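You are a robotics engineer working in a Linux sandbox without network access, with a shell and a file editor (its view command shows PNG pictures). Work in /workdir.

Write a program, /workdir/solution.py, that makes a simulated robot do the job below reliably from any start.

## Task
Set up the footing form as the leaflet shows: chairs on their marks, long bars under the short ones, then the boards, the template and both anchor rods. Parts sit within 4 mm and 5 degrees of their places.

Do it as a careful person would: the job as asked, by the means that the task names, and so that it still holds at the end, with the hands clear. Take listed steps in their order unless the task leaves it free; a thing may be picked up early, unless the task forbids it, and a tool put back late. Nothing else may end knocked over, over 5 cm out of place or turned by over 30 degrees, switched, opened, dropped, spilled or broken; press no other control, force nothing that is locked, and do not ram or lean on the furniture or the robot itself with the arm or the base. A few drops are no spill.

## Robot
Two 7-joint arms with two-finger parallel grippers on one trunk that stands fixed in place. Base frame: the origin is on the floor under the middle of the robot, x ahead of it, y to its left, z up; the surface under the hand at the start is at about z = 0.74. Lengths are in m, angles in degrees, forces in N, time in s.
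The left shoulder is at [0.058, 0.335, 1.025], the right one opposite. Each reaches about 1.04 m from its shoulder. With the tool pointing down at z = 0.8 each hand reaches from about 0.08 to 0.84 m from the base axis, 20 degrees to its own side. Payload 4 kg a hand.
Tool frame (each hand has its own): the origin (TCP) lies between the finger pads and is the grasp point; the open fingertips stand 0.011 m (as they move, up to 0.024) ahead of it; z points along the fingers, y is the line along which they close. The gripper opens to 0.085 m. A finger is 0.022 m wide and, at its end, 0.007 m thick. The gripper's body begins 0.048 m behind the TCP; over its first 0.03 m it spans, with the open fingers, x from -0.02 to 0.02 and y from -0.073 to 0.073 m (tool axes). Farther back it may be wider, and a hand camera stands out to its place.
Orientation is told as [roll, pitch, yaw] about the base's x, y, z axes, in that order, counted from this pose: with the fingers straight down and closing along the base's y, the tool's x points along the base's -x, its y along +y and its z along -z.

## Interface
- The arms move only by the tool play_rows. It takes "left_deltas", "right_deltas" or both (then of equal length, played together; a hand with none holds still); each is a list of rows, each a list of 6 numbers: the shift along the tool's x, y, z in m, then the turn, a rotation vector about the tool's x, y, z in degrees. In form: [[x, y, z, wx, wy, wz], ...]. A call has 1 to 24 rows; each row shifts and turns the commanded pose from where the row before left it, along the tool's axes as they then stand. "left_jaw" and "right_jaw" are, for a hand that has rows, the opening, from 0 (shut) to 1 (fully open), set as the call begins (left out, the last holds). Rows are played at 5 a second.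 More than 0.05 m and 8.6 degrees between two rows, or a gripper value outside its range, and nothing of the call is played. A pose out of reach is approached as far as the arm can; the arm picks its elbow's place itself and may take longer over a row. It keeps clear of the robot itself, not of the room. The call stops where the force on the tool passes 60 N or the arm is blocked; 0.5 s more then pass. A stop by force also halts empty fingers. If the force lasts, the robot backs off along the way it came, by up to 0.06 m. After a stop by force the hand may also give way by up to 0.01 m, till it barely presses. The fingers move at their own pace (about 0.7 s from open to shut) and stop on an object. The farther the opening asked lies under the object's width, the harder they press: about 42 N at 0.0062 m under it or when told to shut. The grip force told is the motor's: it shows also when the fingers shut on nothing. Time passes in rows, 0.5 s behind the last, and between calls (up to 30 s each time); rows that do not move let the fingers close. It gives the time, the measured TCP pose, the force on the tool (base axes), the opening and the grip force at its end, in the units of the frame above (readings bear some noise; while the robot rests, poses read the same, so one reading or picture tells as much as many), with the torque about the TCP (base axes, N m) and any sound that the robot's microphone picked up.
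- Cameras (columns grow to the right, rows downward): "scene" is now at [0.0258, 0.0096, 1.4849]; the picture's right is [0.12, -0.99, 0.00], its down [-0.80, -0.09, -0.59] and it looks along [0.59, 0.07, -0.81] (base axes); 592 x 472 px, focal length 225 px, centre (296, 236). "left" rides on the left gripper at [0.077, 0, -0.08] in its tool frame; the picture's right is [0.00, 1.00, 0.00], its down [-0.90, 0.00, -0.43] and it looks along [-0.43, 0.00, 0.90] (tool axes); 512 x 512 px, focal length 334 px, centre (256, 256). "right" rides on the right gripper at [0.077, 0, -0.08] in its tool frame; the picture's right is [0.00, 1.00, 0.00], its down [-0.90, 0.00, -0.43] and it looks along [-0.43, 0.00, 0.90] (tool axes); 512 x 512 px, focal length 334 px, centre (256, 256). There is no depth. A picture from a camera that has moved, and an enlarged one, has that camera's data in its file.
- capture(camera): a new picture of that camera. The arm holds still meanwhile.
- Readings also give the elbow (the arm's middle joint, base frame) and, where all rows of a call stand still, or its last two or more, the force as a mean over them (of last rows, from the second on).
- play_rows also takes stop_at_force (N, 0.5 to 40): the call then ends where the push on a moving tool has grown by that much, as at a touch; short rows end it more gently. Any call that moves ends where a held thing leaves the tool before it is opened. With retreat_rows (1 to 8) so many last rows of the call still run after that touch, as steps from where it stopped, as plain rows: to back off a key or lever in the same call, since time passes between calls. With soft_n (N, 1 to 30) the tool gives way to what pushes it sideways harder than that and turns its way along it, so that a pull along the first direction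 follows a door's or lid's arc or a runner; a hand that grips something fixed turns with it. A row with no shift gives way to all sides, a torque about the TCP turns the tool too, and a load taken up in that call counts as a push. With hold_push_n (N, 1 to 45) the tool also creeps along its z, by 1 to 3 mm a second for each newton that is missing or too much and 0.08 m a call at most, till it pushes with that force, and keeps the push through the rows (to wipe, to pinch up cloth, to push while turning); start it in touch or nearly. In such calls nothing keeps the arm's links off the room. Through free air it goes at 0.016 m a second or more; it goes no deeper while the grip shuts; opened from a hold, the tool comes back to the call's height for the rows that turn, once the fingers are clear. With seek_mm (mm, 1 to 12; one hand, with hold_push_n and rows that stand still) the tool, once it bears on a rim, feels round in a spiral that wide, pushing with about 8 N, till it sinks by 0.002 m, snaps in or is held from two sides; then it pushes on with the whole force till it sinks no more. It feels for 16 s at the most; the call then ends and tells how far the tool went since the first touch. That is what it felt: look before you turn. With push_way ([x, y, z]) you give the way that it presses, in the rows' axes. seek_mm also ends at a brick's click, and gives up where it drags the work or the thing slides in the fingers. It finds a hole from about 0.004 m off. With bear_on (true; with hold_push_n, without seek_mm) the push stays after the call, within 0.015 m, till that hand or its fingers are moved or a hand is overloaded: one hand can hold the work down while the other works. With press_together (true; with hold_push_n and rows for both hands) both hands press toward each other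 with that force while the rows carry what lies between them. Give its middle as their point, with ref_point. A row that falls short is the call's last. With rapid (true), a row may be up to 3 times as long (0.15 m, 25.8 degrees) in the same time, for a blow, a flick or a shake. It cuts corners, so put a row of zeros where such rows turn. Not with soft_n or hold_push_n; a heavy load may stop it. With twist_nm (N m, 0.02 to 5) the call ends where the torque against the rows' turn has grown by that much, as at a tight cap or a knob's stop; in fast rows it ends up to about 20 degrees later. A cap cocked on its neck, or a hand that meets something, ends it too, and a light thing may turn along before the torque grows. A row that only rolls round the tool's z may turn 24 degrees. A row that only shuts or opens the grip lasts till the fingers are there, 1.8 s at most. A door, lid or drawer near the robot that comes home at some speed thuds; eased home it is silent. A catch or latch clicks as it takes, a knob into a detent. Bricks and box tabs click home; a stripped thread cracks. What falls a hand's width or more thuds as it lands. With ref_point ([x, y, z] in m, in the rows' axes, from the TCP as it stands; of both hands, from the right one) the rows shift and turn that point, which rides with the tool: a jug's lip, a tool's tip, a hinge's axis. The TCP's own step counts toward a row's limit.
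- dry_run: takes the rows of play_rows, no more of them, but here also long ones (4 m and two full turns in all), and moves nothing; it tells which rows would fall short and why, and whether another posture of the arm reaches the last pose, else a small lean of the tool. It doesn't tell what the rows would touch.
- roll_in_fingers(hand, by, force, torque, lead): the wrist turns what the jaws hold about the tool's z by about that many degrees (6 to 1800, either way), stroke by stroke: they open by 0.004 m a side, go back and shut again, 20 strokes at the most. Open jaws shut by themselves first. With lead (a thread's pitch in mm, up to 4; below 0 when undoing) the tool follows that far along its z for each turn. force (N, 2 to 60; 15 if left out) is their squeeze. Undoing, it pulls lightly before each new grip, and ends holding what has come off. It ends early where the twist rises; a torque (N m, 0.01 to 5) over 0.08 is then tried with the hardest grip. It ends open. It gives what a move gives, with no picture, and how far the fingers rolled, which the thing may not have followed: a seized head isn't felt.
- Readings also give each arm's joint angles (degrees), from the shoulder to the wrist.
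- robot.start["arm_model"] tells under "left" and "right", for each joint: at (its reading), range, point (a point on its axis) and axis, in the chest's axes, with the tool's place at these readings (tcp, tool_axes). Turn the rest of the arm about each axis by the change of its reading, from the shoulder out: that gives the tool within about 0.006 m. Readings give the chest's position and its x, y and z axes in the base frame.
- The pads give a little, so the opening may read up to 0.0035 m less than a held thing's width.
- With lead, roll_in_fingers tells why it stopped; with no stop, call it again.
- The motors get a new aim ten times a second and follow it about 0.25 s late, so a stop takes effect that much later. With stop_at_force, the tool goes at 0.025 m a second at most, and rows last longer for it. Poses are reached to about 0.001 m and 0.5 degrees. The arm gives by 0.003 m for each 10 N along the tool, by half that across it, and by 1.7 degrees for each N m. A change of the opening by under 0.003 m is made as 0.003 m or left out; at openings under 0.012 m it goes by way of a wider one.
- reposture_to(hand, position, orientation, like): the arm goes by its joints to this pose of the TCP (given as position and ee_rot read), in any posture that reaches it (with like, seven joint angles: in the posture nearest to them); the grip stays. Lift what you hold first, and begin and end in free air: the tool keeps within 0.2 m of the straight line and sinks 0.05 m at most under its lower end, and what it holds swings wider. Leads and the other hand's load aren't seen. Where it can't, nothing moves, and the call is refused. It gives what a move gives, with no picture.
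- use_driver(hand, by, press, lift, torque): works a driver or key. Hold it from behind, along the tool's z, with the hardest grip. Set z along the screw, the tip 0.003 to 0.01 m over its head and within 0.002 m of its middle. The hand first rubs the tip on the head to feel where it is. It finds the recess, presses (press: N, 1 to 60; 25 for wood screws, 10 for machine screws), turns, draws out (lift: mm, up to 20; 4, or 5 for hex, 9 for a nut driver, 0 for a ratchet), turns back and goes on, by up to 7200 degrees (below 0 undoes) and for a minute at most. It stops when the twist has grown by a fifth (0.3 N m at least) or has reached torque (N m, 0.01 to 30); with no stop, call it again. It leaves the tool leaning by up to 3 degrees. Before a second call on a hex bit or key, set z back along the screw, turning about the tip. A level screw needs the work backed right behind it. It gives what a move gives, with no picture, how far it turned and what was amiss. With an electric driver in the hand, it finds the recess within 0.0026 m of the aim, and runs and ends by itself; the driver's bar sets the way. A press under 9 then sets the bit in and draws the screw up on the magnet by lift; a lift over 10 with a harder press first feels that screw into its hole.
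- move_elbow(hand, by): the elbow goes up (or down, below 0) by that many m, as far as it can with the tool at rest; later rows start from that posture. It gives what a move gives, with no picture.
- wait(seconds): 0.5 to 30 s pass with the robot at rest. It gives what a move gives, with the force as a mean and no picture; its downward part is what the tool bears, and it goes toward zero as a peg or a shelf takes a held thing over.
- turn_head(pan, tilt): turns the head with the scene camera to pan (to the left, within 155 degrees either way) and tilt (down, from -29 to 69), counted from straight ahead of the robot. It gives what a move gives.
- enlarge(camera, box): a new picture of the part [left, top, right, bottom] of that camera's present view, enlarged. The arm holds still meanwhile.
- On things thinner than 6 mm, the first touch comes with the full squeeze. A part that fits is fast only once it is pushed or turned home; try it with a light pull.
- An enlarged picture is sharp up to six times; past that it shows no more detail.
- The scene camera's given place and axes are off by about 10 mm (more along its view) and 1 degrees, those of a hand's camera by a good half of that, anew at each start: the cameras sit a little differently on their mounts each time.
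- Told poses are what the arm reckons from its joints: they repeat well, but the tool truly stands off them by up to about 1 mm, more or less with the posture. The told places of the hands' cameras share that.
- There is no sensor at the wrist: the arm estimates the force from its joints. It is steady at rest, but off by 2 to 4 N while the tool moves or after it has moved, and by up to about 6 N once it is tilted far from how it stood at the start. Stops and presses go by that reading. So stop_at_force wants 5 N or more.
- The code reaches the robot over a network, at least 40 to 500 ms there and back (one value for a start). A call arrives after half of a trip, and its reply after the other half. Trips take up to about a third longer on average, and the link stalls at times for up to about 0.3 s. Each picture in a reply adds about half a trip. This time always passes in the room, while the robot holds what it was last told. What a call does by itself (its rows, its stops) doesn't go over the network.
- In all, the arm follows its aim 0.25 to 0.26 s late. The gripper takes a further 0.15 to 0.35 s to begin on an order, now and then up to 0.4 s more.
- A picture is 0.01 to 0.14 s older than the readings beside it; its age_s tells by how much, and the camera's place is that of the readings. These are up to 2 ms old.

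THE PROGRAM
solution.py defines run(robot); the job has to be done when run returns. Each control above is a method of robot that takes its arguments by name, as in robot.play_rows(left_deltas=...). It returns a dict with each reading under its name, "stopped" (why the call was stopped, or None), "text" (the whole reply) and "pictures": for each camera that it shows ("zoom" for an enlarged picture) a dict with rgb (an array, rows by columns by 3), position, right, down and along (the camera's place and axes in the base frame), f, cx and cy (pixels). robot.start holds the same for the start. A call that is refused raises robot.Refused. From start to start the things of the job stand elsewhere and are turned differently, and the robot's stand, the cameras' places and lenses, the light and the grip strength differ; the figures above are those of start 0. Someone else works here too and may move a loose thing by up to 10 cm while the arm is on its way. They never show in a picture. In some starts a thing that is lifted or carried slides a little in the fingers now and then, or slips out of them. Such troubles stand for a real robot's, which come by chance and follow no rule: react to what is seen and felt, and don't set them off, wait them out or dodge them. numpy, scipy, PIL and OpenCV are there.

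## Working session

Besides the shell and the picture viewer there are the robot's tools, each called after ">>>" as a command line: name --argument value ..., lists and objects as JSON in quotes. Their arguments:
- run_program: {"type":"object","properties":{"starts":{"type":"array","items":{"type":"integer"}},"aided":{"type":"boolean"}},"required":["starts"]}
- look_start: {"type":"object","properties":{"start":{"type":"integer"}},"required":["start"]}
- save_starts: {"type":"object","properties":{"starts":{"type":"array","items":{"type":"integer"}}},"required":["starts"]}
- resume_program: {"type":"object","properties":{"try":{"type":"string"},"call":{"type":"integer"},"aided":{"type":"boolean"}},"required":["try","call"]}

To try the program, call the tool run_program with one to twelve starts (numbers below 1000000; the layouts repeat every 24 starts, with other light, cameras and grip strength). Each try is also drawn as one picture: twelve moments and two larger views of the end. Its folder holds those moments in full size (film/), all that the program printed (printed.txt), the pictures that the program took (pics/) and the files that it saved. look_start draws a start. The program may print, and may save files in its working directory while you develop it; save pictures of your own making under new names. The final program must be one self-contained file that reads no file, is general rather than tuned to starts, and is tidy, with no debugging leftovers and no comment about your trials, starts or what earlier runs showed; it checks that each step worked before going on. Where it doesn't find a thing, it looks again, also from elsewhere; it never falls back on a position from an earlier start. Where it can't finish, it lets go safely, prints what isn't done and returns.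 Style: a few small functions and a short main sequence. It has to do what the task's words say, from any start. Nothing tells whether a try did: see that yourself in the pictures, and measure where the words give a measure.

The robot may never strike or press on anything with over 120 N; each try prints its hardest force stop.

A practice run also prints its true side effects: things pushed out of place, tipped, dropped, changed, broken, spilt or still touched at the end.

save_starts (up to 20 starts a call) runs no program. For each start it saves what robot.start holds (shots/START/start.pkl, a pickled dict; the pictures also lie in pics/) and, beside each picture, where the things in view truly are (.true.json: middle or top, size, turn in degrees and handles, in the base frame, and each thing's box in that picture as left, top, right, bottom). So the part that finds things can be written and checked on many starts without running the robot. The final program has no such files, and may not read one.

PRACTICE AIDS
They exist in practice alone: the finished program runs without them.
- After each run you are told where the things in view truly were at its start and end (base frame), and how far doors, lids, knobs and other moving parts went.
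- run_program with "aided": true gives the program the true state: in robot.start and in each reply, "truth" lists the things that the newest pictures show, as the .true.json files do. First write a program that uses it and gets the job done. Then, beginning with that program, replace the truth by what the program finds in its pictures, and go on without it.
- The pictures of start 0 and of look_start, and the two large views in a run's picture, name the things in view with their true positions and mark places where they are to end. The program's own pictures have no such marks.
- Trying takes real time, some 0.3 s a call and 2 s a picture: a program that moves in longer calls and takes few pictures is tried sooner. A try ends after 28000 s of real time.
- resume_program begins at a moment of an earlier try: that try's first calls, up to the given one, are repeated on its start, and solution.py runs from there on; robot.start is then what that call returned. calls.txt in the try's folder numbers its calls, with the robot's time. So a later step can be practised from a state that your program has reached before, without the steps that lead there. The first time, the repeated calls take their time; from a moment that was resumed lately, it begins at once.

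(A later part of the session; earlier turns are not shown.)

```bash
cd /workdir && wc -l src/* dev/* && cat src/a_geo.py
```

```text
   390 src/a_geo.py
   169 src/b_view.py
   149 src/c_arm.py
   291 src/d_find.py
   160 src/e_cell.py
   169 src/f_plan.py
   305 src/g_work.py
     1 dev/P0.pkl
     0 dev/P1.pkl
    37 dev/base.py
     2 dev/build.sh
    28 dev/collect.py
    16 dev/collect2.py
    21 dev/common.py
    27 dev/kin.py
    14 dev/load.py
    13 dev/m1.py
    12 dev/m2.py
    30 dev/m3.py
    76 dev/meas.py
    15 dev/mont.py
    17 dev/t1.py
    13 dev/t2.py
    33 dev/t3.py
    13 dev/t4.py
    12 dev/t5.py
    20 dev/t6.py
    21 dev/t7.py
    11 dev/t8.py
    73 dev/tail.py
  2138 total
"""Sets up the footing form: chairs, long bars, short bars, boards, template, anchor rods.

Parts are found by colour and shape, then measured by fitting their edge models to the
pictures. All poses are 4x4 matrices in the base frame; lengths in m, angles in radians.
"""
from collections import namedtuple
from functools import cached_property, lru_cache
from itertools import product

import cv2
import numpy as np
from numpy.linalg import inv, norm
from scipy.ndimage import gaussian_filter1d
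from scipy.optimize import least_squares
from scipy.spatial import ConvexHull
from scipy.spatial.transform import Rotation

DEG = np.pi / 180
TABLE = 0.74


# ---------------------------------------------------------------- geometry

def frame(shift=(0, 0, 0), turn=(0, 0, 0)):
    pose = np.eye(4)
    pose[:3, :3] = cv2.Rodrigues(np.array(turn, float))[0]
    pose[:3, 3] = shift
    return pose


def flat(x, y, z, yaw=0.0):
    return frame((x, y, z), (0, 0, yaw))


def nudge(six):
    return frame(six[:3], six[3:6])


def raised(pose, height):
    return frame((0, 0, height)) @ pose


def apply(pose, points):
    return np.asarray(points) @ pose[:3, :3].T + pose[:3, 3]


def turn_of(pose):
    return Rotation.from_matrix(pose[:3, :3]).as_rotvec()


def yaw_of(pose):
    return np.arctan2(pose[1, 0], pose[0, 0])


def wrap(angle):
    return (angle + np.pi) % (2 * np.pi) - np.pi


def unit(vectors):
    return vectors / np.maximum(norm(vectors, axis=-1, keepdims=True), 1e-12)


def gap(a, b):
    """Distance and angle between two poses."""
    return norm(a[:3, 3] - b[:3, 3]), norm(turn_of(inv(a) @ b))


def tool_pose(point, heading, lean=(0, 0)):
    """Fingers down, camera toward the heading, then the fingers swung toward the lean."""
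    return frame(point, (lean[1], -lean[0], 0)) @ flat(0, 0, 0, heading) @ np.diag([1., -1, -1, 1])


def heading_and_lean(tools):
    x, z = tools[..., :3, 0], tools[..., :3, 2]
    ahead = x[..., :2] + z[..., :2] * x[..., 2:] / (1.000001 - z[..., 2:])
    return np.arctan2(ahead[..., 1], ahead[..., 0]), unit(z[..., :2]) * np.arccos(np.clip(-z[..., 2:], -1, 1))


# ---------------------------------------------------------------- shapes

class Shape:
    """Boxes and cylinders (along x) that hide and obstruct, and edges to match in pictures.

    An edge sample is a row: point, tangent, and the side that is brighter (zero if unknown).
    """

    def __init__(self, spacing=0.004):
        self.spacing, self.boxes, self.cylinders = spacing, [], []
        self.edges = np.zeros((0, 9))

    def box(self, x, y, z):
        self.boxes.append(np.sort([x, y, z]).T)

    def cylinder(self, start, end, radius, dark=False):
        self.cylinders.append((start, end, radius, dark))
        self.box((start, end), (-radius, radius), (-radius, radius))

    def line(self, a, b, bright=(0, 0, 0)):
        a, b = np.array(a, float), np.array(b, float)
        count = max(1, round(norm(b - a) / self.spacing))
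        rows = [np.r_[a + (b - a) * (i + 0.5) / count, unit(b - a), bright] for i in range(count)]
        self.edges = np.vstack([self.edges, rows])

    def outline(self, x, y, z, inside=0, corner=0.0):
        """A level rectangle; inside is 1 where it is brighter than its surroundings, -1 where darker."""
        (x0, x1), (y0, y1) = sorted(x), sorted(y)
        for side, sign in ((y0, inside), (y1, -inside)):
            self.line((x0 + corner, side, z), (x1 - corner, side, z), (0, sign, 0))
        for side, sign in ((x0, inside), (x1, -inside)):
            self.line((side, y0 + corner, z), (side, y1 - corner, z), (sign, 0, 0))

    def uprights(self, xs, ys, z):
        for x, y in product(xs, ys):
            self.line((x, y, z[0]), (x, y, z[1]))

    def hole(self, x, z, radius):
        for angle in np.arange(12) * np.pi / 6:
            out = np.array([np.cos(angle), np.sin(angle), 0])
            self.edges = np.vstack([self.edges, np.r_[(x, 0, z) + radius * out, -out[1], out[0], 0, out]])

    def samples(self, eye):
        """The edges, with the outlines that the cylinders show to an eye in the shape's frame."""
        rows = [self.edges]
        toward = np.r_[0, unit(eye[1:])]
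        across = np.cross((1, 0, 0), toward)
        for start, end, radius, dark in self.cylinders:
            count = max(1, round((end - start) / self.spacing))
            along = np.outer(start + (end - start) * (np.arange(count) + 0.5) / count, (1, 0, 0))
            cosine = min(radius / max(norm(eye[1:]), 1e-6), 1)
            for sign in (-1, 1):
                out = cosine * toward + sign * np.sqrt(1 - cosine ** 2) * across
                rows.append(np.c_[along + radius * out, np.tile(np.r_[1, 0, 0, dark * out], (count, 1))])
            for x, sign in ((start, -1), (end, 1)):
                facing = np.sign(eye[0] - x) == sign
                angles = np.linspace(-1.1, 1.1, int(radius / 0.0009)) + np.pi * facing
                out = np.outer(np.cos(angles), toward) + np.outer(np.sin(angles), across)
                rows.append(np.c_[(x, 0, 0) + radius * out, np.cross((1, 0, 0), out),
                                  np.tile((dark * sign, 0, 0), (len(out), 1))])
        return np.vstack(rows)

    @cached_property
    def corners(self):
        return np.array([corner for low, high in self.boxes for corner in product(*zip(low, high))])

    @cached_property
    def bounds(self):
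        return np.array([self.corners.min(0), self.corners.max(0)])

    @cached_property
    def core(self):
        """Points spread through the inside of the boxes."""
        points = []
        for low, high in self.boxes:
            counts = np.ceil((high - low) / max(2.5 * self.spacing, 0.0075)).astype(int)
            axes = [a + (b - a) * (np.arange(n) + 0.5) / n for a, b, n in zip(low, high, counts)]
            points.append(np.stack(np.meshgrid(*axes), -1).reshape(-1, 3))
        return np.vstack(points)

    @cached_property
    def skin(self):
        """Points on the faces of the boxes, closer on the thin ones."""
        points = []
        for low, high in self.boxes:
            spacing = np.clip((high - low).min() / 3, 0.003, 0.012)
            axes = [np.linspace(a, b, int(np.ceil((b - a) / spacing)) + 1) for a, b in zip(low, high)]
            grid = np.stack(np.meshgrid(*axes), -1).reshape(-1, 3)
            points.append(grid[((grid == low) | (grid == high)).any(1)])
        return np.vstack(points)


def both(half):
    return -half, half


THICK, HIGH, NOTCH, NOTCH_DEPTH = 0.019, 0.0889, 0.0206, 0.045
MARK_X, MARK_Y = 0.075, 0.05
WALL_X, WALL_Y = 0.1365, 0.1111
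PLATE, SEAT, CHAIR_HIGH, PIN = 0.012, 0.033, 0.06, 0.016
BAR = 0.0127
ROD_HOLE, ROD_BELOW, NUT_TOP, ROD_TOP, WASHER = 0.035, 0.08, 0.014, 0.035, 0.016


def casting_shape():
    shape = Shape(0.007)
    shape.box(both(0.1845), both(0.157), (-PLATE, 0))
    shape.outline(both(0.1843), both(0.157), -0.0005)
    for x, y in product(both(MARK_X), both(MARK_Y)):
        for half, inside in ((0.0245, 1), (0.0215, -1)):
            shape.outline((x - half, x + half), (y - half, y + half), 0, inside, 0.003)
    for sign in (-1, 1):
        for x, y in (((sign * 0.147, sign * 0.166), both(0.07)), (both(0.08), (sign * 0.1215, sign * 0.1405))):
            shape.box(x, y, (0, 0.0117))
            shape.outline(x, y, 0.0117, 1)
    return shape


def chair_shape():
    shape = Shape(0.002)
    shape.box(both(0.02), both(0.02), (0, 0.0035))
    shape.outline(both(0.02), both(0.02), 0.0035, corner=0.005)
    shape.outline(both(0.02), both(0.02), 0, corner=0.005)
    shape.box(both(0.0115), both(0.0115), (SEAT - 0.004, SEAT))
    shape.outline(both(0.0115), both(0.0115), SEAT, corner=0.005)
    for sx, sy in product((-1, 1), repeat=2):
        x, y = (sx * 0.007, sx * 0.0135), (sy * 0.007, sy * 0.0135)
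        tip_x, tip_y = (sx * 0.0105, sx * 0.0135), (sy * 0.0105, sy * 0.0135)
        shape.box(x, y, (0.0035, 0.05))
        shape.box(tip_x, tip_y, (0.05, CHAIR_HIGH))
        shape.uprights(x, y, (0.005, 0.049))
        shape.uprights(x[1:], y[1:], (0.049, CHAIR_HIGH))
        shape.outline(tip_x, tip_y, CHAIR_HIGH)
    return shape


def bar_shape(length):
    shape = Shape()
    shape.cylinder(-length / 2, length / 2, BAR / 2, dark=True)
    return shape


def board_shape(notch_at, open_above):
    """A board on its edge, with a notch near each end; those with notches above carry a pin."""
    shape, y, top = Shape(), both(THICK / 2), HIGH - 0.0007
    inner, outer, end = notch_at - NOTCH / 2, notch_at + NOTCH / 2, notch_at + 0.0299
    floor = HIGH - NOTCH_DEPTH if open_above else NOTCH_DEPTH
    body, toothed = ((0, floor), (floor, top)) if open_above else ((floor, top), (0, floor))
    teeth = [(-end, -outer), both(inner), (outer, end)]
    shape.box(both(end), y, body)
    for x in teeth:
        shape.box(x, y, toothed)
    for x in teeth if open_above else [both(end)]:
        shape.outline(x, y, top, 1)
    for x in [both(end)] if open_above else teeth:
        shape.outline(x, y, 0.0003)
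    for x in ((-outer, -inner), (inner, outer)):
        shape.outline(x, y, floor)
        shape.uprights(x, y, toothed)
    shape.uprights(both(end), y, (0, top))
    if open_above:
        shape.box(both(0.003), both(0.003), (top, HIGH + PIN))
    return shape


def template_shape():
    shape = Shape()
    shape.box(both(0.158), both(0.019), (0, THICK - 0.0007))
    for z in (0.0007, THICK - 0.0007):
        shape.outline(both(0.158), both(0.019), z)
    for sign, (x, radius) in product((-1, 1), ((ROD_HOLE, 0.0069), (WALL_X, 0.00365))):
        shape.hole(sign * x, THICK - 0.0009, radius)
    return shape


def rod_shape():
    """Along x from the tip to the top, with the origin under the washer."""
    shape = Shape(0.003)
    for start, end, radius in ((-ROD_BELOW, 0, 0.006), (0, 0.003, WASHER), (0.003, NUT_TOP, 0.0103),
                               (NUT_TOP, ROD_TOP, 0.006)):
        shape.cylinder(start, end, radius)
    return shape


def block_shape():
    shape = Shape()
    shape.box(both(0.065), both(0.03), (0, 0.0395))
    shape.outline(both(0.065), both(0.03), 0.0395, 1)
    for x in both(0.03):
        shape.hole(x, 0.04, 0.0072)
    return shape


def rest_shape():
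    shape = Shape()
    for sign in (-1, 1):
        beam, rail = (sign * 0.048, sign * 0.067), (sign * 0.069, sign * 0.083)
        shape.box(both(0.085), beam, (0, 0.013))
        shape.box(rail, both(0.048), (0, 0.01))
        shape.outline(rail, both(0.048), 0.01, 1)
        for x in ((-0.085, -0.074), (-0.052, -0.032), (-0.01, 0.01), (0.032, 0.052), (0.074, 0.085)):
            shape.box(x, beam, (0.013, 0.022))
            shape.outline(x, beam, 0.022, 1)
    return shape


def leaflet_shape():
    """Behind its lower edge, which runs along y."""
    shape = Shape()
    for step in range(6):
        shape.box((0.028 * step, 0.2), both(0.212), (0, 0.045 * (step + 1)))
    return shape


def fingertip_reach(opening):
    return np.sqrt(0.0572 ** 2 - (opening / 2 - 0.0055) ** 2) - 0.0329


@lru_cache(None)
def gripper_shape(opening):
    shape, half, tip = Shape(), opening / 2, fingertip_reach(opening)
    for sign in (-1, 1):
        for x, inner, outer, near, far in ((0.011, 0, 0.007, 0.012, 0), (0.011, 0, 0.010, 0.024, 0.012),
                                           (0.011, 0, 0.014, 0.038, 0.024), (0.0195, 0.002, 0.032, 0.072, 0.038)):
            shape.box(both(x), (sign * (half + inner), sign * (half + outer)), (tip - near, tip - far))
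    shape.box(both(0.02), both(0.073), (-0.1, -0.048))
    shape.box(both(0.04), both(0.045), (-0.15, -0.075))
    shape.box(both(0.047), both(0.047), (-0.36, -0.15))
    shape.box((0.047, 0.08), both(0.047), (-0.2, -0.14))
    shape.box((0.058, 0.106), both(0.02), (-0.12, -0.074))
    return shape


def fingertips_shape():
    """The outline that the open pads show to the hand's camera."""
    shape, tip = Shape(0.0015), fingertip_reach(0.085)
    shape.box(both(0.001), both(0.001), (0, 0.001))
    for sign in (-1, 1):
        inner = sign * 0.0425
        shape.line((0.009, inner, tip), (-0.009, inner, tip), (0, -sign, 0))
        shape.line((-0.011, inner, tip - 0.003), (-0.011, inner, tip - 0.034), (0, -sign, 0))
        shape.line((0.011, inner, tip), (0.011, inner + sign * 0.006, tip))
    return shape


SHAPES = {
    "casting board": casting_shape(), "chair": chair_shape(),
    "long bar": bar_shape(0.21), "short bar": bar_shape(0.16),
    "short board": board_shape(WALL_Y, True), "long board": board_shape(WALL_X, False),
    "template": template_shape(), "rod": rod_shape(),
    "rod block": block_shape(), "bar rest": rest_shape(), "leaflet": leaflet_shape(),
    "fingertips": fingertips_shape(),
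}


def crossing(boxes, eye, rays):
    """How far along each ray it enters and leaves each box."""
    a, b = (boxes[:, 0] - eye) / rays, (boxes[:, 1] - eye) / rays
    return np.minimum(a, b).max(2), np.maximum(a, b).min(2)


class Thing:
    """A shape at a pose. A fitted thing also tells what share of how many edge samples were met."""

    def __init__(self, kind, pose, shape=None):
        self.kind, self.pose, self.shape = kind, pose, shape or SHAPES[kind]
        self.share, self.count = 0.0, 0

    @property
    def at(self):
        return self.pose[:3, 3]

    @property
    def corners(self):
        return apply(self.pose, self.shape.corners)

    @property
    def middle(self):
        return apply(self.pose, self.shape.bounds.mean(0))

    def moved(self, pose):
        return Thing(self.kind, pose, self.shape)

    def distance(self, points, limit=np.inf):
        """Of each point from the thing's boxes, up to the limit; below zero inside."""
        (low, high), boxes = self.shape.bounds, np.array(self.shape.boxes)
        local, distances = apply(inv(self.pose), points), np.full(len(points), limit)
        near = ((local > low - limit) & (local < high + limit)).all(1)
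        out = np.maximum(boxes[:, 0] - local[near, None], local[near, None] - boxes[:, 1])
        distances[near] = (norm(np.maximum(out, 0), axis=2) + np.minimum(out.max(2), 0)).min(1)
        return np.minimum(distances, limit)

    def hides(self, points, eye):
        """Which points lie behind the thing, seen from the eye."""
        back = inv(self.pose)
        eye = apply(back, eye)
        rays = (apply(back, points) - eye)[:, None] + 1e-9
        enter, leave = crossing(self.shape.bounds[None], eye, rays)
        hidden = ((enter < leave) & (enter < 1) & (leave > 0))[:, 0]
        if not hidden.any():
            return hidden
        rays = rays[hidden]
        enter, leave = crossing(np.array(self.shape.boxes) + [[0.0004], [-0.0004]], eye, rays)
        if self.shape.cylinders:
            radii = np.array([cylinder[2] for cylinder in self.shape.cylinders]) - 0.0004
            square = (rays[..., 1:] ** 2).sum(2)
            middle = -(rays[..., 1:] @ eye[1:]) / square
            spread = middle ** 2 - (eye[1:] @ eye[1:] - radii ** 2) / square
            half = np.where(spread > 0, np.sqrt(abs(spread)), -1)
            enter, leave = np.maximum(enter, middle - half), np.minimum(leave, middle + half)
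        hidden[hidden] = ((enter < leave) & (enter < 1) & (enter > 0)).any(1)
        return hidden
```

```bash
cd /workdir && cat src/b_view.py src/c_arm.py
```

```text
# ---------------------------------------------------------------- pictures and edge fitting

class View:
    """A picture, the pose of its camera, and the parts of the robot that may be in the way."""

    def __init__(self, picture, pose, blockers=(), tint=0.0):
        self.rgb, self.tint, self.cues = picture["rgb"].astype(np.float32), tint, {}
        self.focal, self.centre = picture["f"], np.array([picture["cx"], picture["cy"]]) - 0.5
        self.pose, self.blockers = pose, blockers

    @property
    def eye(self):
        return self.pose[:3, 3]

    @cached_property
    def redness(self):
        """A picture in which the chairs are bright, whatever light falls on them."""
        return (300 * (self.rgb[..., 0] - self.rgb[..., 1]) / (self.rgb.sum(2) + 25))[..., None].repeat(3, 2)

    def pixels(self, seen):
        """Of points in the camera's frame."""
        return seen[..., :2] / np.maximum(seen[..., 2:], 1e-3) * self.focal + self.centre

    def project(self, points):
        return self.pixels(apply(inv(self.pose), points))

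    def shows(self, pixels, margin=3):
        return ((pixels > margin) & (pixels < np.array(self.rgb.shape[1::-1]) - 1 - margin)).all(-1)

    def sees(self, points, things=()):
        clear = self.shows(self.project(points))
        for thing in [*self.blockers, *things]:
            clear[clear] = ~thing.hides(points[clear], self.eye)
        return clear

    def free(self, things, level):
        """A mask of the pixels in which nothing known stands over that level."""
        mask = np.zeros(self.rgb.shape[:2], np.float32)
        mask[2:-2, 2:-2] = 1
        for thing in [*self.blockers, *things]:
            for corners in thing.corners.reshape(-1, 8, 3):
                seen = apply(inv(self.pose), np.maximum(corners, (-np.inf, -np.inf, level)))
                if corners[:, 2].max() > level and seen[:, 2].min() > 0.01:
                    cv2.fillConvexPoly(mask, cv2.convexHull(np.int32(self.pixels(seen).round())), 0)
        return mask


def told_pose(picture):
    axes = Rotation.from_matrix(np.c_[picture["right"], picture["down"], picture["along"]])
    return frame(picture["position"], axes.as_rotvec())


def lookup(image, pixels):
    pixels = pixels.astype(np.float32)
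    return cv2.remap(image, pixels[..., 0], pixels[..., 1], cv2.INTER_LINEAR, borderMode=cv2.BORDER_REPLICATE)


class Trace:
    """The edge samples of a thing that a view shows, and the picture's edges next to them."""

    def __init__(self, view, thing, others):
        eye = apply(inv(thing.pose), view.eye)
        samples = thing.shape.samples(eye)
        rays = samples[:, :3] - eye
        across = np.cross(unit(rays), samples[:, 3:6])
        apart = norm(across, axis=1) * thing.shape.spacing * view.focal / norm(rays, axis=1)
        keep = np.diff(np.cumsum(np.minimum(apart / 2, 1)) // 1, prepend=0) > 0
        self.view, self.image = view, view.rgb
        if thing.kind == "chair":
            beyond = [apply(thing.pose, eye + 2 * (rays + side * unit(across))) for side in both(0.001)]
            left, right = (thing.hides(points, view.eye) for points in beyond)
            samples[:, 6:], keep, self.image = unit(across) * (right - 0.5)[:, None], keep & (left != right), view.redness
        self.samples = samples[keep][view.sees(apply(thing.pose, samples[keep, :3]), [thing, *others])]
        self.points, self.met = self.samples[:, :3], np.zeros(len(self.samples), bool)

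    def search(self, seen_pose, width):
        """Looks across each sample for the strongest few edges within about that distance."""
        def pixels(offsets):
            return self.view.pixels(apply(seen_pose, self.points + 1e-4 * offsets))
        scale = self.view.focal / apply(seen_pose, self.points)[:, 2]
        self.width, self.slack = np.clip(round(width * np.median(scale)), 3, 45), np.maximum(0.00035 * scale, 0.7)
        self.origin = pixels(0)
        tangent = unit(pixels(self.samples[:, 3:6]) - self.origin)
        self.normal = tangent[:, ::-1] * (1, -1)
        polarity = np.sign(((pixels(self.samples[:, 6:]) - self.origin) * self.normal).sum(1))[:, None]
        steps = np.arange(-self.width - 3, self.width + 3.1, 0.5)
        across = self.origin[:, None] + steps[:, None] * self.normal[:, None]
        colours = sum(lookup(self.image, across + k * tangent[:, None]) for k in (-2, -1, 0, 1, 2)) / 5
        slope = 2 * gaussian_filter1d(colours, 1.5, axis=1, order=1)
        strength = np.where(polarity, polarity * slope.mean(2), norm(slope, axis=2) / 1.73)
        left, middle, right = strength[:, 4:-6], strength[:, 5:-5], strength[:, 6:-4]
        peaks = np.where((middle > left) & (middle >= right), middle, 0)
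        fine = steps[5:-5] + 0.25 * (left - right) / np.minimum(left - 2 * middle + right, -1e-6)
        best = np.argsort(-peaks, axis=1)[:, :4]
        peaks = np.take_along_axis(peaks, best, 1)
        self.found = np.take_along_axis(fine, best, 1)
        self.weight = np.clip((peaks - 1.5) / 5, 0, 1) * np.clip(peaks / (0.5 * peaks[:, :1] + 1e-6), 0, 1)

    def offsets(self, seen_pose):
        return ((self.view.pixels(apply(seen_pose, self.points)) - self.origin) * self.normal).sum(1)

    def pull(self, offsets, narrowing):
        """How far each sample lies from its likely edge, and the weight of that."""
        spread = np.maximum(self.width / narrowing, self.slack)
        misses = self.found - offsets[:, None]
        likely = self.weight * np.exp(-0.5 * (misses / spread[:, None]) ** 2)
        total = likely.sum(1)
        miss, sure = (likely * misses).sum(1) / (total + 1e-9), total / (total + 0.2)
        self.met = (sure > 0.4) & (abs(miss) < 1.7 * self.slack)
        return miss, sure / np.maximum(spread, 1) ** 2


def align(pairs, arrange, sigma, widths):
    """Finds the parameters, each with its prior spread, that lay the models on the pictures' edges.

    pairs holds (view, thing, other things); arrange gives, for each pair, the thing's pose in the
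    camera's frame. Returns the parameters and the last trace of each pair.
    """
    sigma = np.array(sigma, float)
    values = np.zeros(len(sigma))
    for width in widths:
        poses = arrange(values)
        traces = [Trace(view, thing.moved(view.pose @ pose), others) for (view, thing, others), pose in zip(pairs, poses)]
        live = [(i, trace) for i, trace in enumerate(traces) if len(trace.points)]
        if not live:
            break
        for i, trace in live:
            trace.search(poses[i], width)

        def offsets(parameters):
            moved = arrange(parameters)
            return np.concatenate([trace.offsets(moved[i]) for i, trace in live])

        begun = values
        slopes = np.stack([offsets(values + step) / 1e-5 for step in 1e-5 * np.eye(len(sigma))], 1)
        cuts = np.cumsum([len(trace.points) for _, trace in live])[:-1]
        for narrowing in np.geomspace(2, 6, 8):
            now = np.split(slopes @ (values - begun), cuts)
            misses, weights = np.hstack([trace.pull(part, narrowing) for (_, trace), part in zip(live, now)])
            normal = slopes.T @ (weights[:, None] * slopes) + np.diag(sigma ** -2)
            values = values + np.linalg.solve(normal, slopes.T @ (weights * misses) - values / sigma ** 2)
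    return values, traces


def refine(thing, views, others, sigma, anchors=(), pivot=None, widths=(0.008, 0.003)):
    """The thing fitted to the views. It may move as sigma says, in the pivot's axes or its own.

    Each view may be a little off; the anchors, things whose poses are known, set it right.
    """
    pivot, centre = thing.pose if pivot is None else pivot, frame(thing.middle)
    held, backs = inv(pivot) @ thing.pose, [inv(view.pose) @ centre for view in views]
    pairs = [(view, thing, others) for view in views]
    pairs += [(view, anchor, [thing, *others]) for anchor in anchors for view in views]

    def arrange(values):
        cameras = [back @ nudge(six) @ frame(-thing.middle) for back, six in zip(backs, values[6:].reshape(-1, 6))]
        poses = [pivot @ nudge(values) @ held] + [anchor.pose for anchor in anchors]
        return [camera @ pose for pose in poses for camera in cameras]

    jitter = [0.001] * 3 + [0.002] * 3 if anchors else [0.0005, 0.0005, 0.001] + [0.0005] * 3
    values, traces = align(pairs, arrange, [*sigma, *jitter * len(views)], widths)
    fitted = thing.moved(pivot @ nudge(values) @ held)
    met = np.concatenate([trace.met for trace in traces[:len(views)]])
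    lengthwise = np.concatenate([abs(trace.samples[:, 3]) > 0.7 for trace in traces[:len(views)]])
    shares = [met[group].mean() for group in (lengthwise, ~lengthwise) if group.sum() >= 5]
    fitted.share, fitted.count = np.mean(shares or 0), len(met)
    return fitted


# ---------------------------------------------------------------- arms

UPPER_ARM, FOREARM, WRIST, REACH, FULL_OPEN = 0.4208, 0.3143, 0.3095, 0.729, 0.085
CAMERA = frame((0.077, 0, -0.08), (0, -25.5 * DEG, 0)) @ flat(0, 0, 0, np.pi / 2)


class Setback(Exception):
    """A step that did not work and may be tried again."""


class Arm:
    """One arm. Its poses are the told ones, corrected by what its camera has seen."""

    def __init__(self, cell, name):
        self.cell, self.robot, self.name = cell, cell.robot, name
        self.side = 1 if name == "left" else -1
        start = self.robot.start
        self.shoulder = np.add(start["chest position"], start["arm_model"][name]["point"][1])
        self.home = tool_pose((0.33, 0.52 * self.side, 1.05), 0.5 * self.side)
        self.offset, self.camera, self.tint = np.eye(4), CAMERA, 0.0
        self.aim = self.told()
        self.load = None  # the part in the fingers, in the tool's frame

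    def read(self, what):
        return np.array(self.cell.reply[f"{self.name}_{what}"], float)

    def told(self):
        turn = Rotation.from_euler("xyz", self.read("ee_rot"), degrees=True).as_rotvec()
        return frame(self.read("position"), turn) @ np.diag([-1., 1, -1, 1])

    @property
    def pose(self):
        return self.offset @ self.told()

    @property
    def opening(self):
        return min(round(float(self.read("opening")), 3), FULL_OPEN)

    def span(self, tools):
        """From the shoulder to the wrist."""
        return tools[..., :3, 3] - WRIST * tools[..., :3, 2] - self.shoulder

    def twist(self, tools):
        """About how far the last joint stands from the middle of its range."""
        span = self.span(tools)
        return wrap(heading_and_lean(tools)[0] - np.arctan2(span[..., 1], span[..., 0]))

    def strain(self, tools):
        """How awkward each pose is with the elbow up; infinite out of reach."""
        length, along = norm(self.span(tools), axis=-1), unit(self.span(tools))
        cosine = np.clip((FOREARM ** 2 + length ** 2 - UPPER_ARM ** 2) / (2 * FOREARM * length), -1, 1)[..., None]
        forearm = cosine * along - np.sqrt(1 - cosine ** 2) * unit((0, 0, 1) - along[..., 2:] * along)
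        bend = np.arccos(np.clip((forearm * tools[..., :3, 2]).sum(-1), -1, 1)) / DEG
        twist = abs(self.twist(tools)) / DEG
        strain = (np.maximum(abs(length - 0.52) - 0.14, 0) / 0.04) ** 2 + (twist / 100) ** 4 \
            + (np.maximum(abs(bend - 55) - 35, 0) / 15) ** 2
        return np.where((length > 0.28) & (length < REACH) & (bend < 112) & (twist < 140), strain, np.inf)

    def drawn_in(self, tool):
        """The pose, moved toward the shoulder on its level if it is out of reach."""
        span = self.span(tool)
        excess = norm(span[:2]) - np.sqrt(max(REACH ** 2 - span[2] ** 2, 0.01))
        return frame(np.r_[-max(excess, 0) * unit(span[:2]), 0]) @ tool

    def between(self, a, b, step=0.045, turn=7.5 * DEG):
        """Poses on the straight way from a to b that keep the last joint inside its range."""
        (heading, lean), (goal_heading, goal_lean) = heading_and_lean(a), heading_and_lean(b)
        swing = wrap(goal_heading - heading)
        swing += 2 * np.pi * round((self.twist(b) - self.twist(a) - swing) / (2 * np.pi))
        count = max(norm(b[:3, 3] - a[:3, 3]) / step, (abs(swing) + norm(goal_lean - lean)) / turn, 1)
        return [tool_pose(a[:3, 3] + t * (b[:3, 3] - a[:3, 3]), heading + t * swing, lean + t * (goal_lean - lean))
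                for t in np.linspace(0, 1, int(np.ceil(count - 0.02)) + 1)[1:]]

    def rows(self, goals, **sizes):
        """The told poses on the way through the goals, and the rows that lead there."""
        poses = [self.aim]
        for goal in goals:
            poses += self.between(poses[-1], inv(self.offset) @ goal, **sizes)
        steps = [inv(a) @ b for a, b in zip(poses, poses[1:])]
        return poses[1:], [np.r_[step[:3, 3], turn_of(step) / DEG].tolist() for step in steps]

    def play(self, rows, aim, **options):
        reply = self.cell.reply = self.robot.play_rows(**{f"{self.name}_deltas": rows}, **options)
        distance, angle = gap(aim, self.told())
        self.aim = self.told() if reply["stopped"] or distance > 0.002 or angle > DEG else aim
        return not reply["stopped"] and distance < 0.008 and angle < 4 * DEG

    def move(self, *goals, step=0.045, **options):
        """Goes through the goals; tells whether it got there."""
        poses, rows = self.rows(goals, step=step)
        return all(self.play(rows[i:i + 24], poses[i:i + 24][-1], **options) for i in range(0, len(rows), 24))

    def set_jaws(self, opening):
        self.play([[0.0] * 6] * 2, self.aim, **{f"{self.name}_jaw": float(np.clip(opening / FULL_OPEN, 0, 1))})

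    def can_follow(self, goals):
        rows = self.rows(goals, step=0.5, turn=45 * DEG)[1]
        return "fall short" not in self.robot.dry_run(**{f"{self.name}_deltas": rows[:24]})["text"]

    def reposture(self, tool):
        """Goes by the joints to the pose, with the elbow up and the wrist unwound."""
        told = inv(self.offset) @ tool
        angles = Rotation.from_matrix(told[:3, :3] @ np.diag([-1, 1, -1])).as_euler("xyz", degrees=True)
        bearing = np.arctan2(*self.span(told)[1::-1])
        like = [-self.side * bearing / DEG, 25, 0, 85, 0, 60, -self.side * self.twist(told) / DEG]
        self.cell.reply = self.robot.reposture_to(hand=self.name, position=told[:3, 3].tolist(),
                                                  orientation=angles.tolist(), like=[float(a) for a in like])
        self.aim = self.told()

    def solids(self):
        """The gripper and the links, as they stand."""
        things = [Thing("hand", self.pose, gripper_shape(self.opening))]
        joints = [self.shoulder, self.read("elbow"), self.shoulder + self.span(self.pose)]
        for a, b in zip(joints, joints[1:]):
            link = Shape()
            link.cylinder(-0.05, norm(b - a) + 0.05, 0.06)
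            axis = np.cross((1, 0, 0), b - a)
            things.append(Thing("link", frame(a, unit(axis) * np.arctan2(norm(axis), (b - a)[0])), link))
        return things

    def viewpoint(self, target, distance, twist, lean, aside):
        """The tool pose from which the camera looks at the target from that far."""
        bearing = np.arctan2(*(target - self.shoulder)[1::-1])
        tool = tool_pose((0, 0, 0), bearing + twist, lean * np.array([np.cos(bearing + aside), np.sin(bearing + aside)]))
        return frame(target - apply(tool @ CAMERA, (0, 0, distance))) @ tool


@lru_cache(None)
def hand_points(*openings):
    """Points on the gripper at these openings, and the room that each wants on top of the least."""
    points = np.unique(np.vstack([gripper_shape(opening).skin for opening in openings]), axis=0)
    return points, np.interp(-points[:, 2], (0.015, 0.05, 0.1, 0.3), (0, 0.003, 0.006, 0.02))


def clearance(points, margins, things, limit):
    """The least room between the points, less their margins, and the things, up to the limit."""
    margins = np.broadcast_to(margins, len(points))
    for thing in things:
        corners, reach = thing.corners, limit + margins
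        near = np.nonzero(points[:, 2] - reach < corners[:, 2].max())[0]
        outside = np.maximum(corners.min(0) - points[near], points[near] - corners.max(0)).max(1)
        near = near[outside < reach[near]]
        if len(near):
            limit = min(limit, (thing.distance(points[near], reach[near].max()) - margins[near]).min() + 1e-9)
        if limit < 0:
            break
    return limit
```

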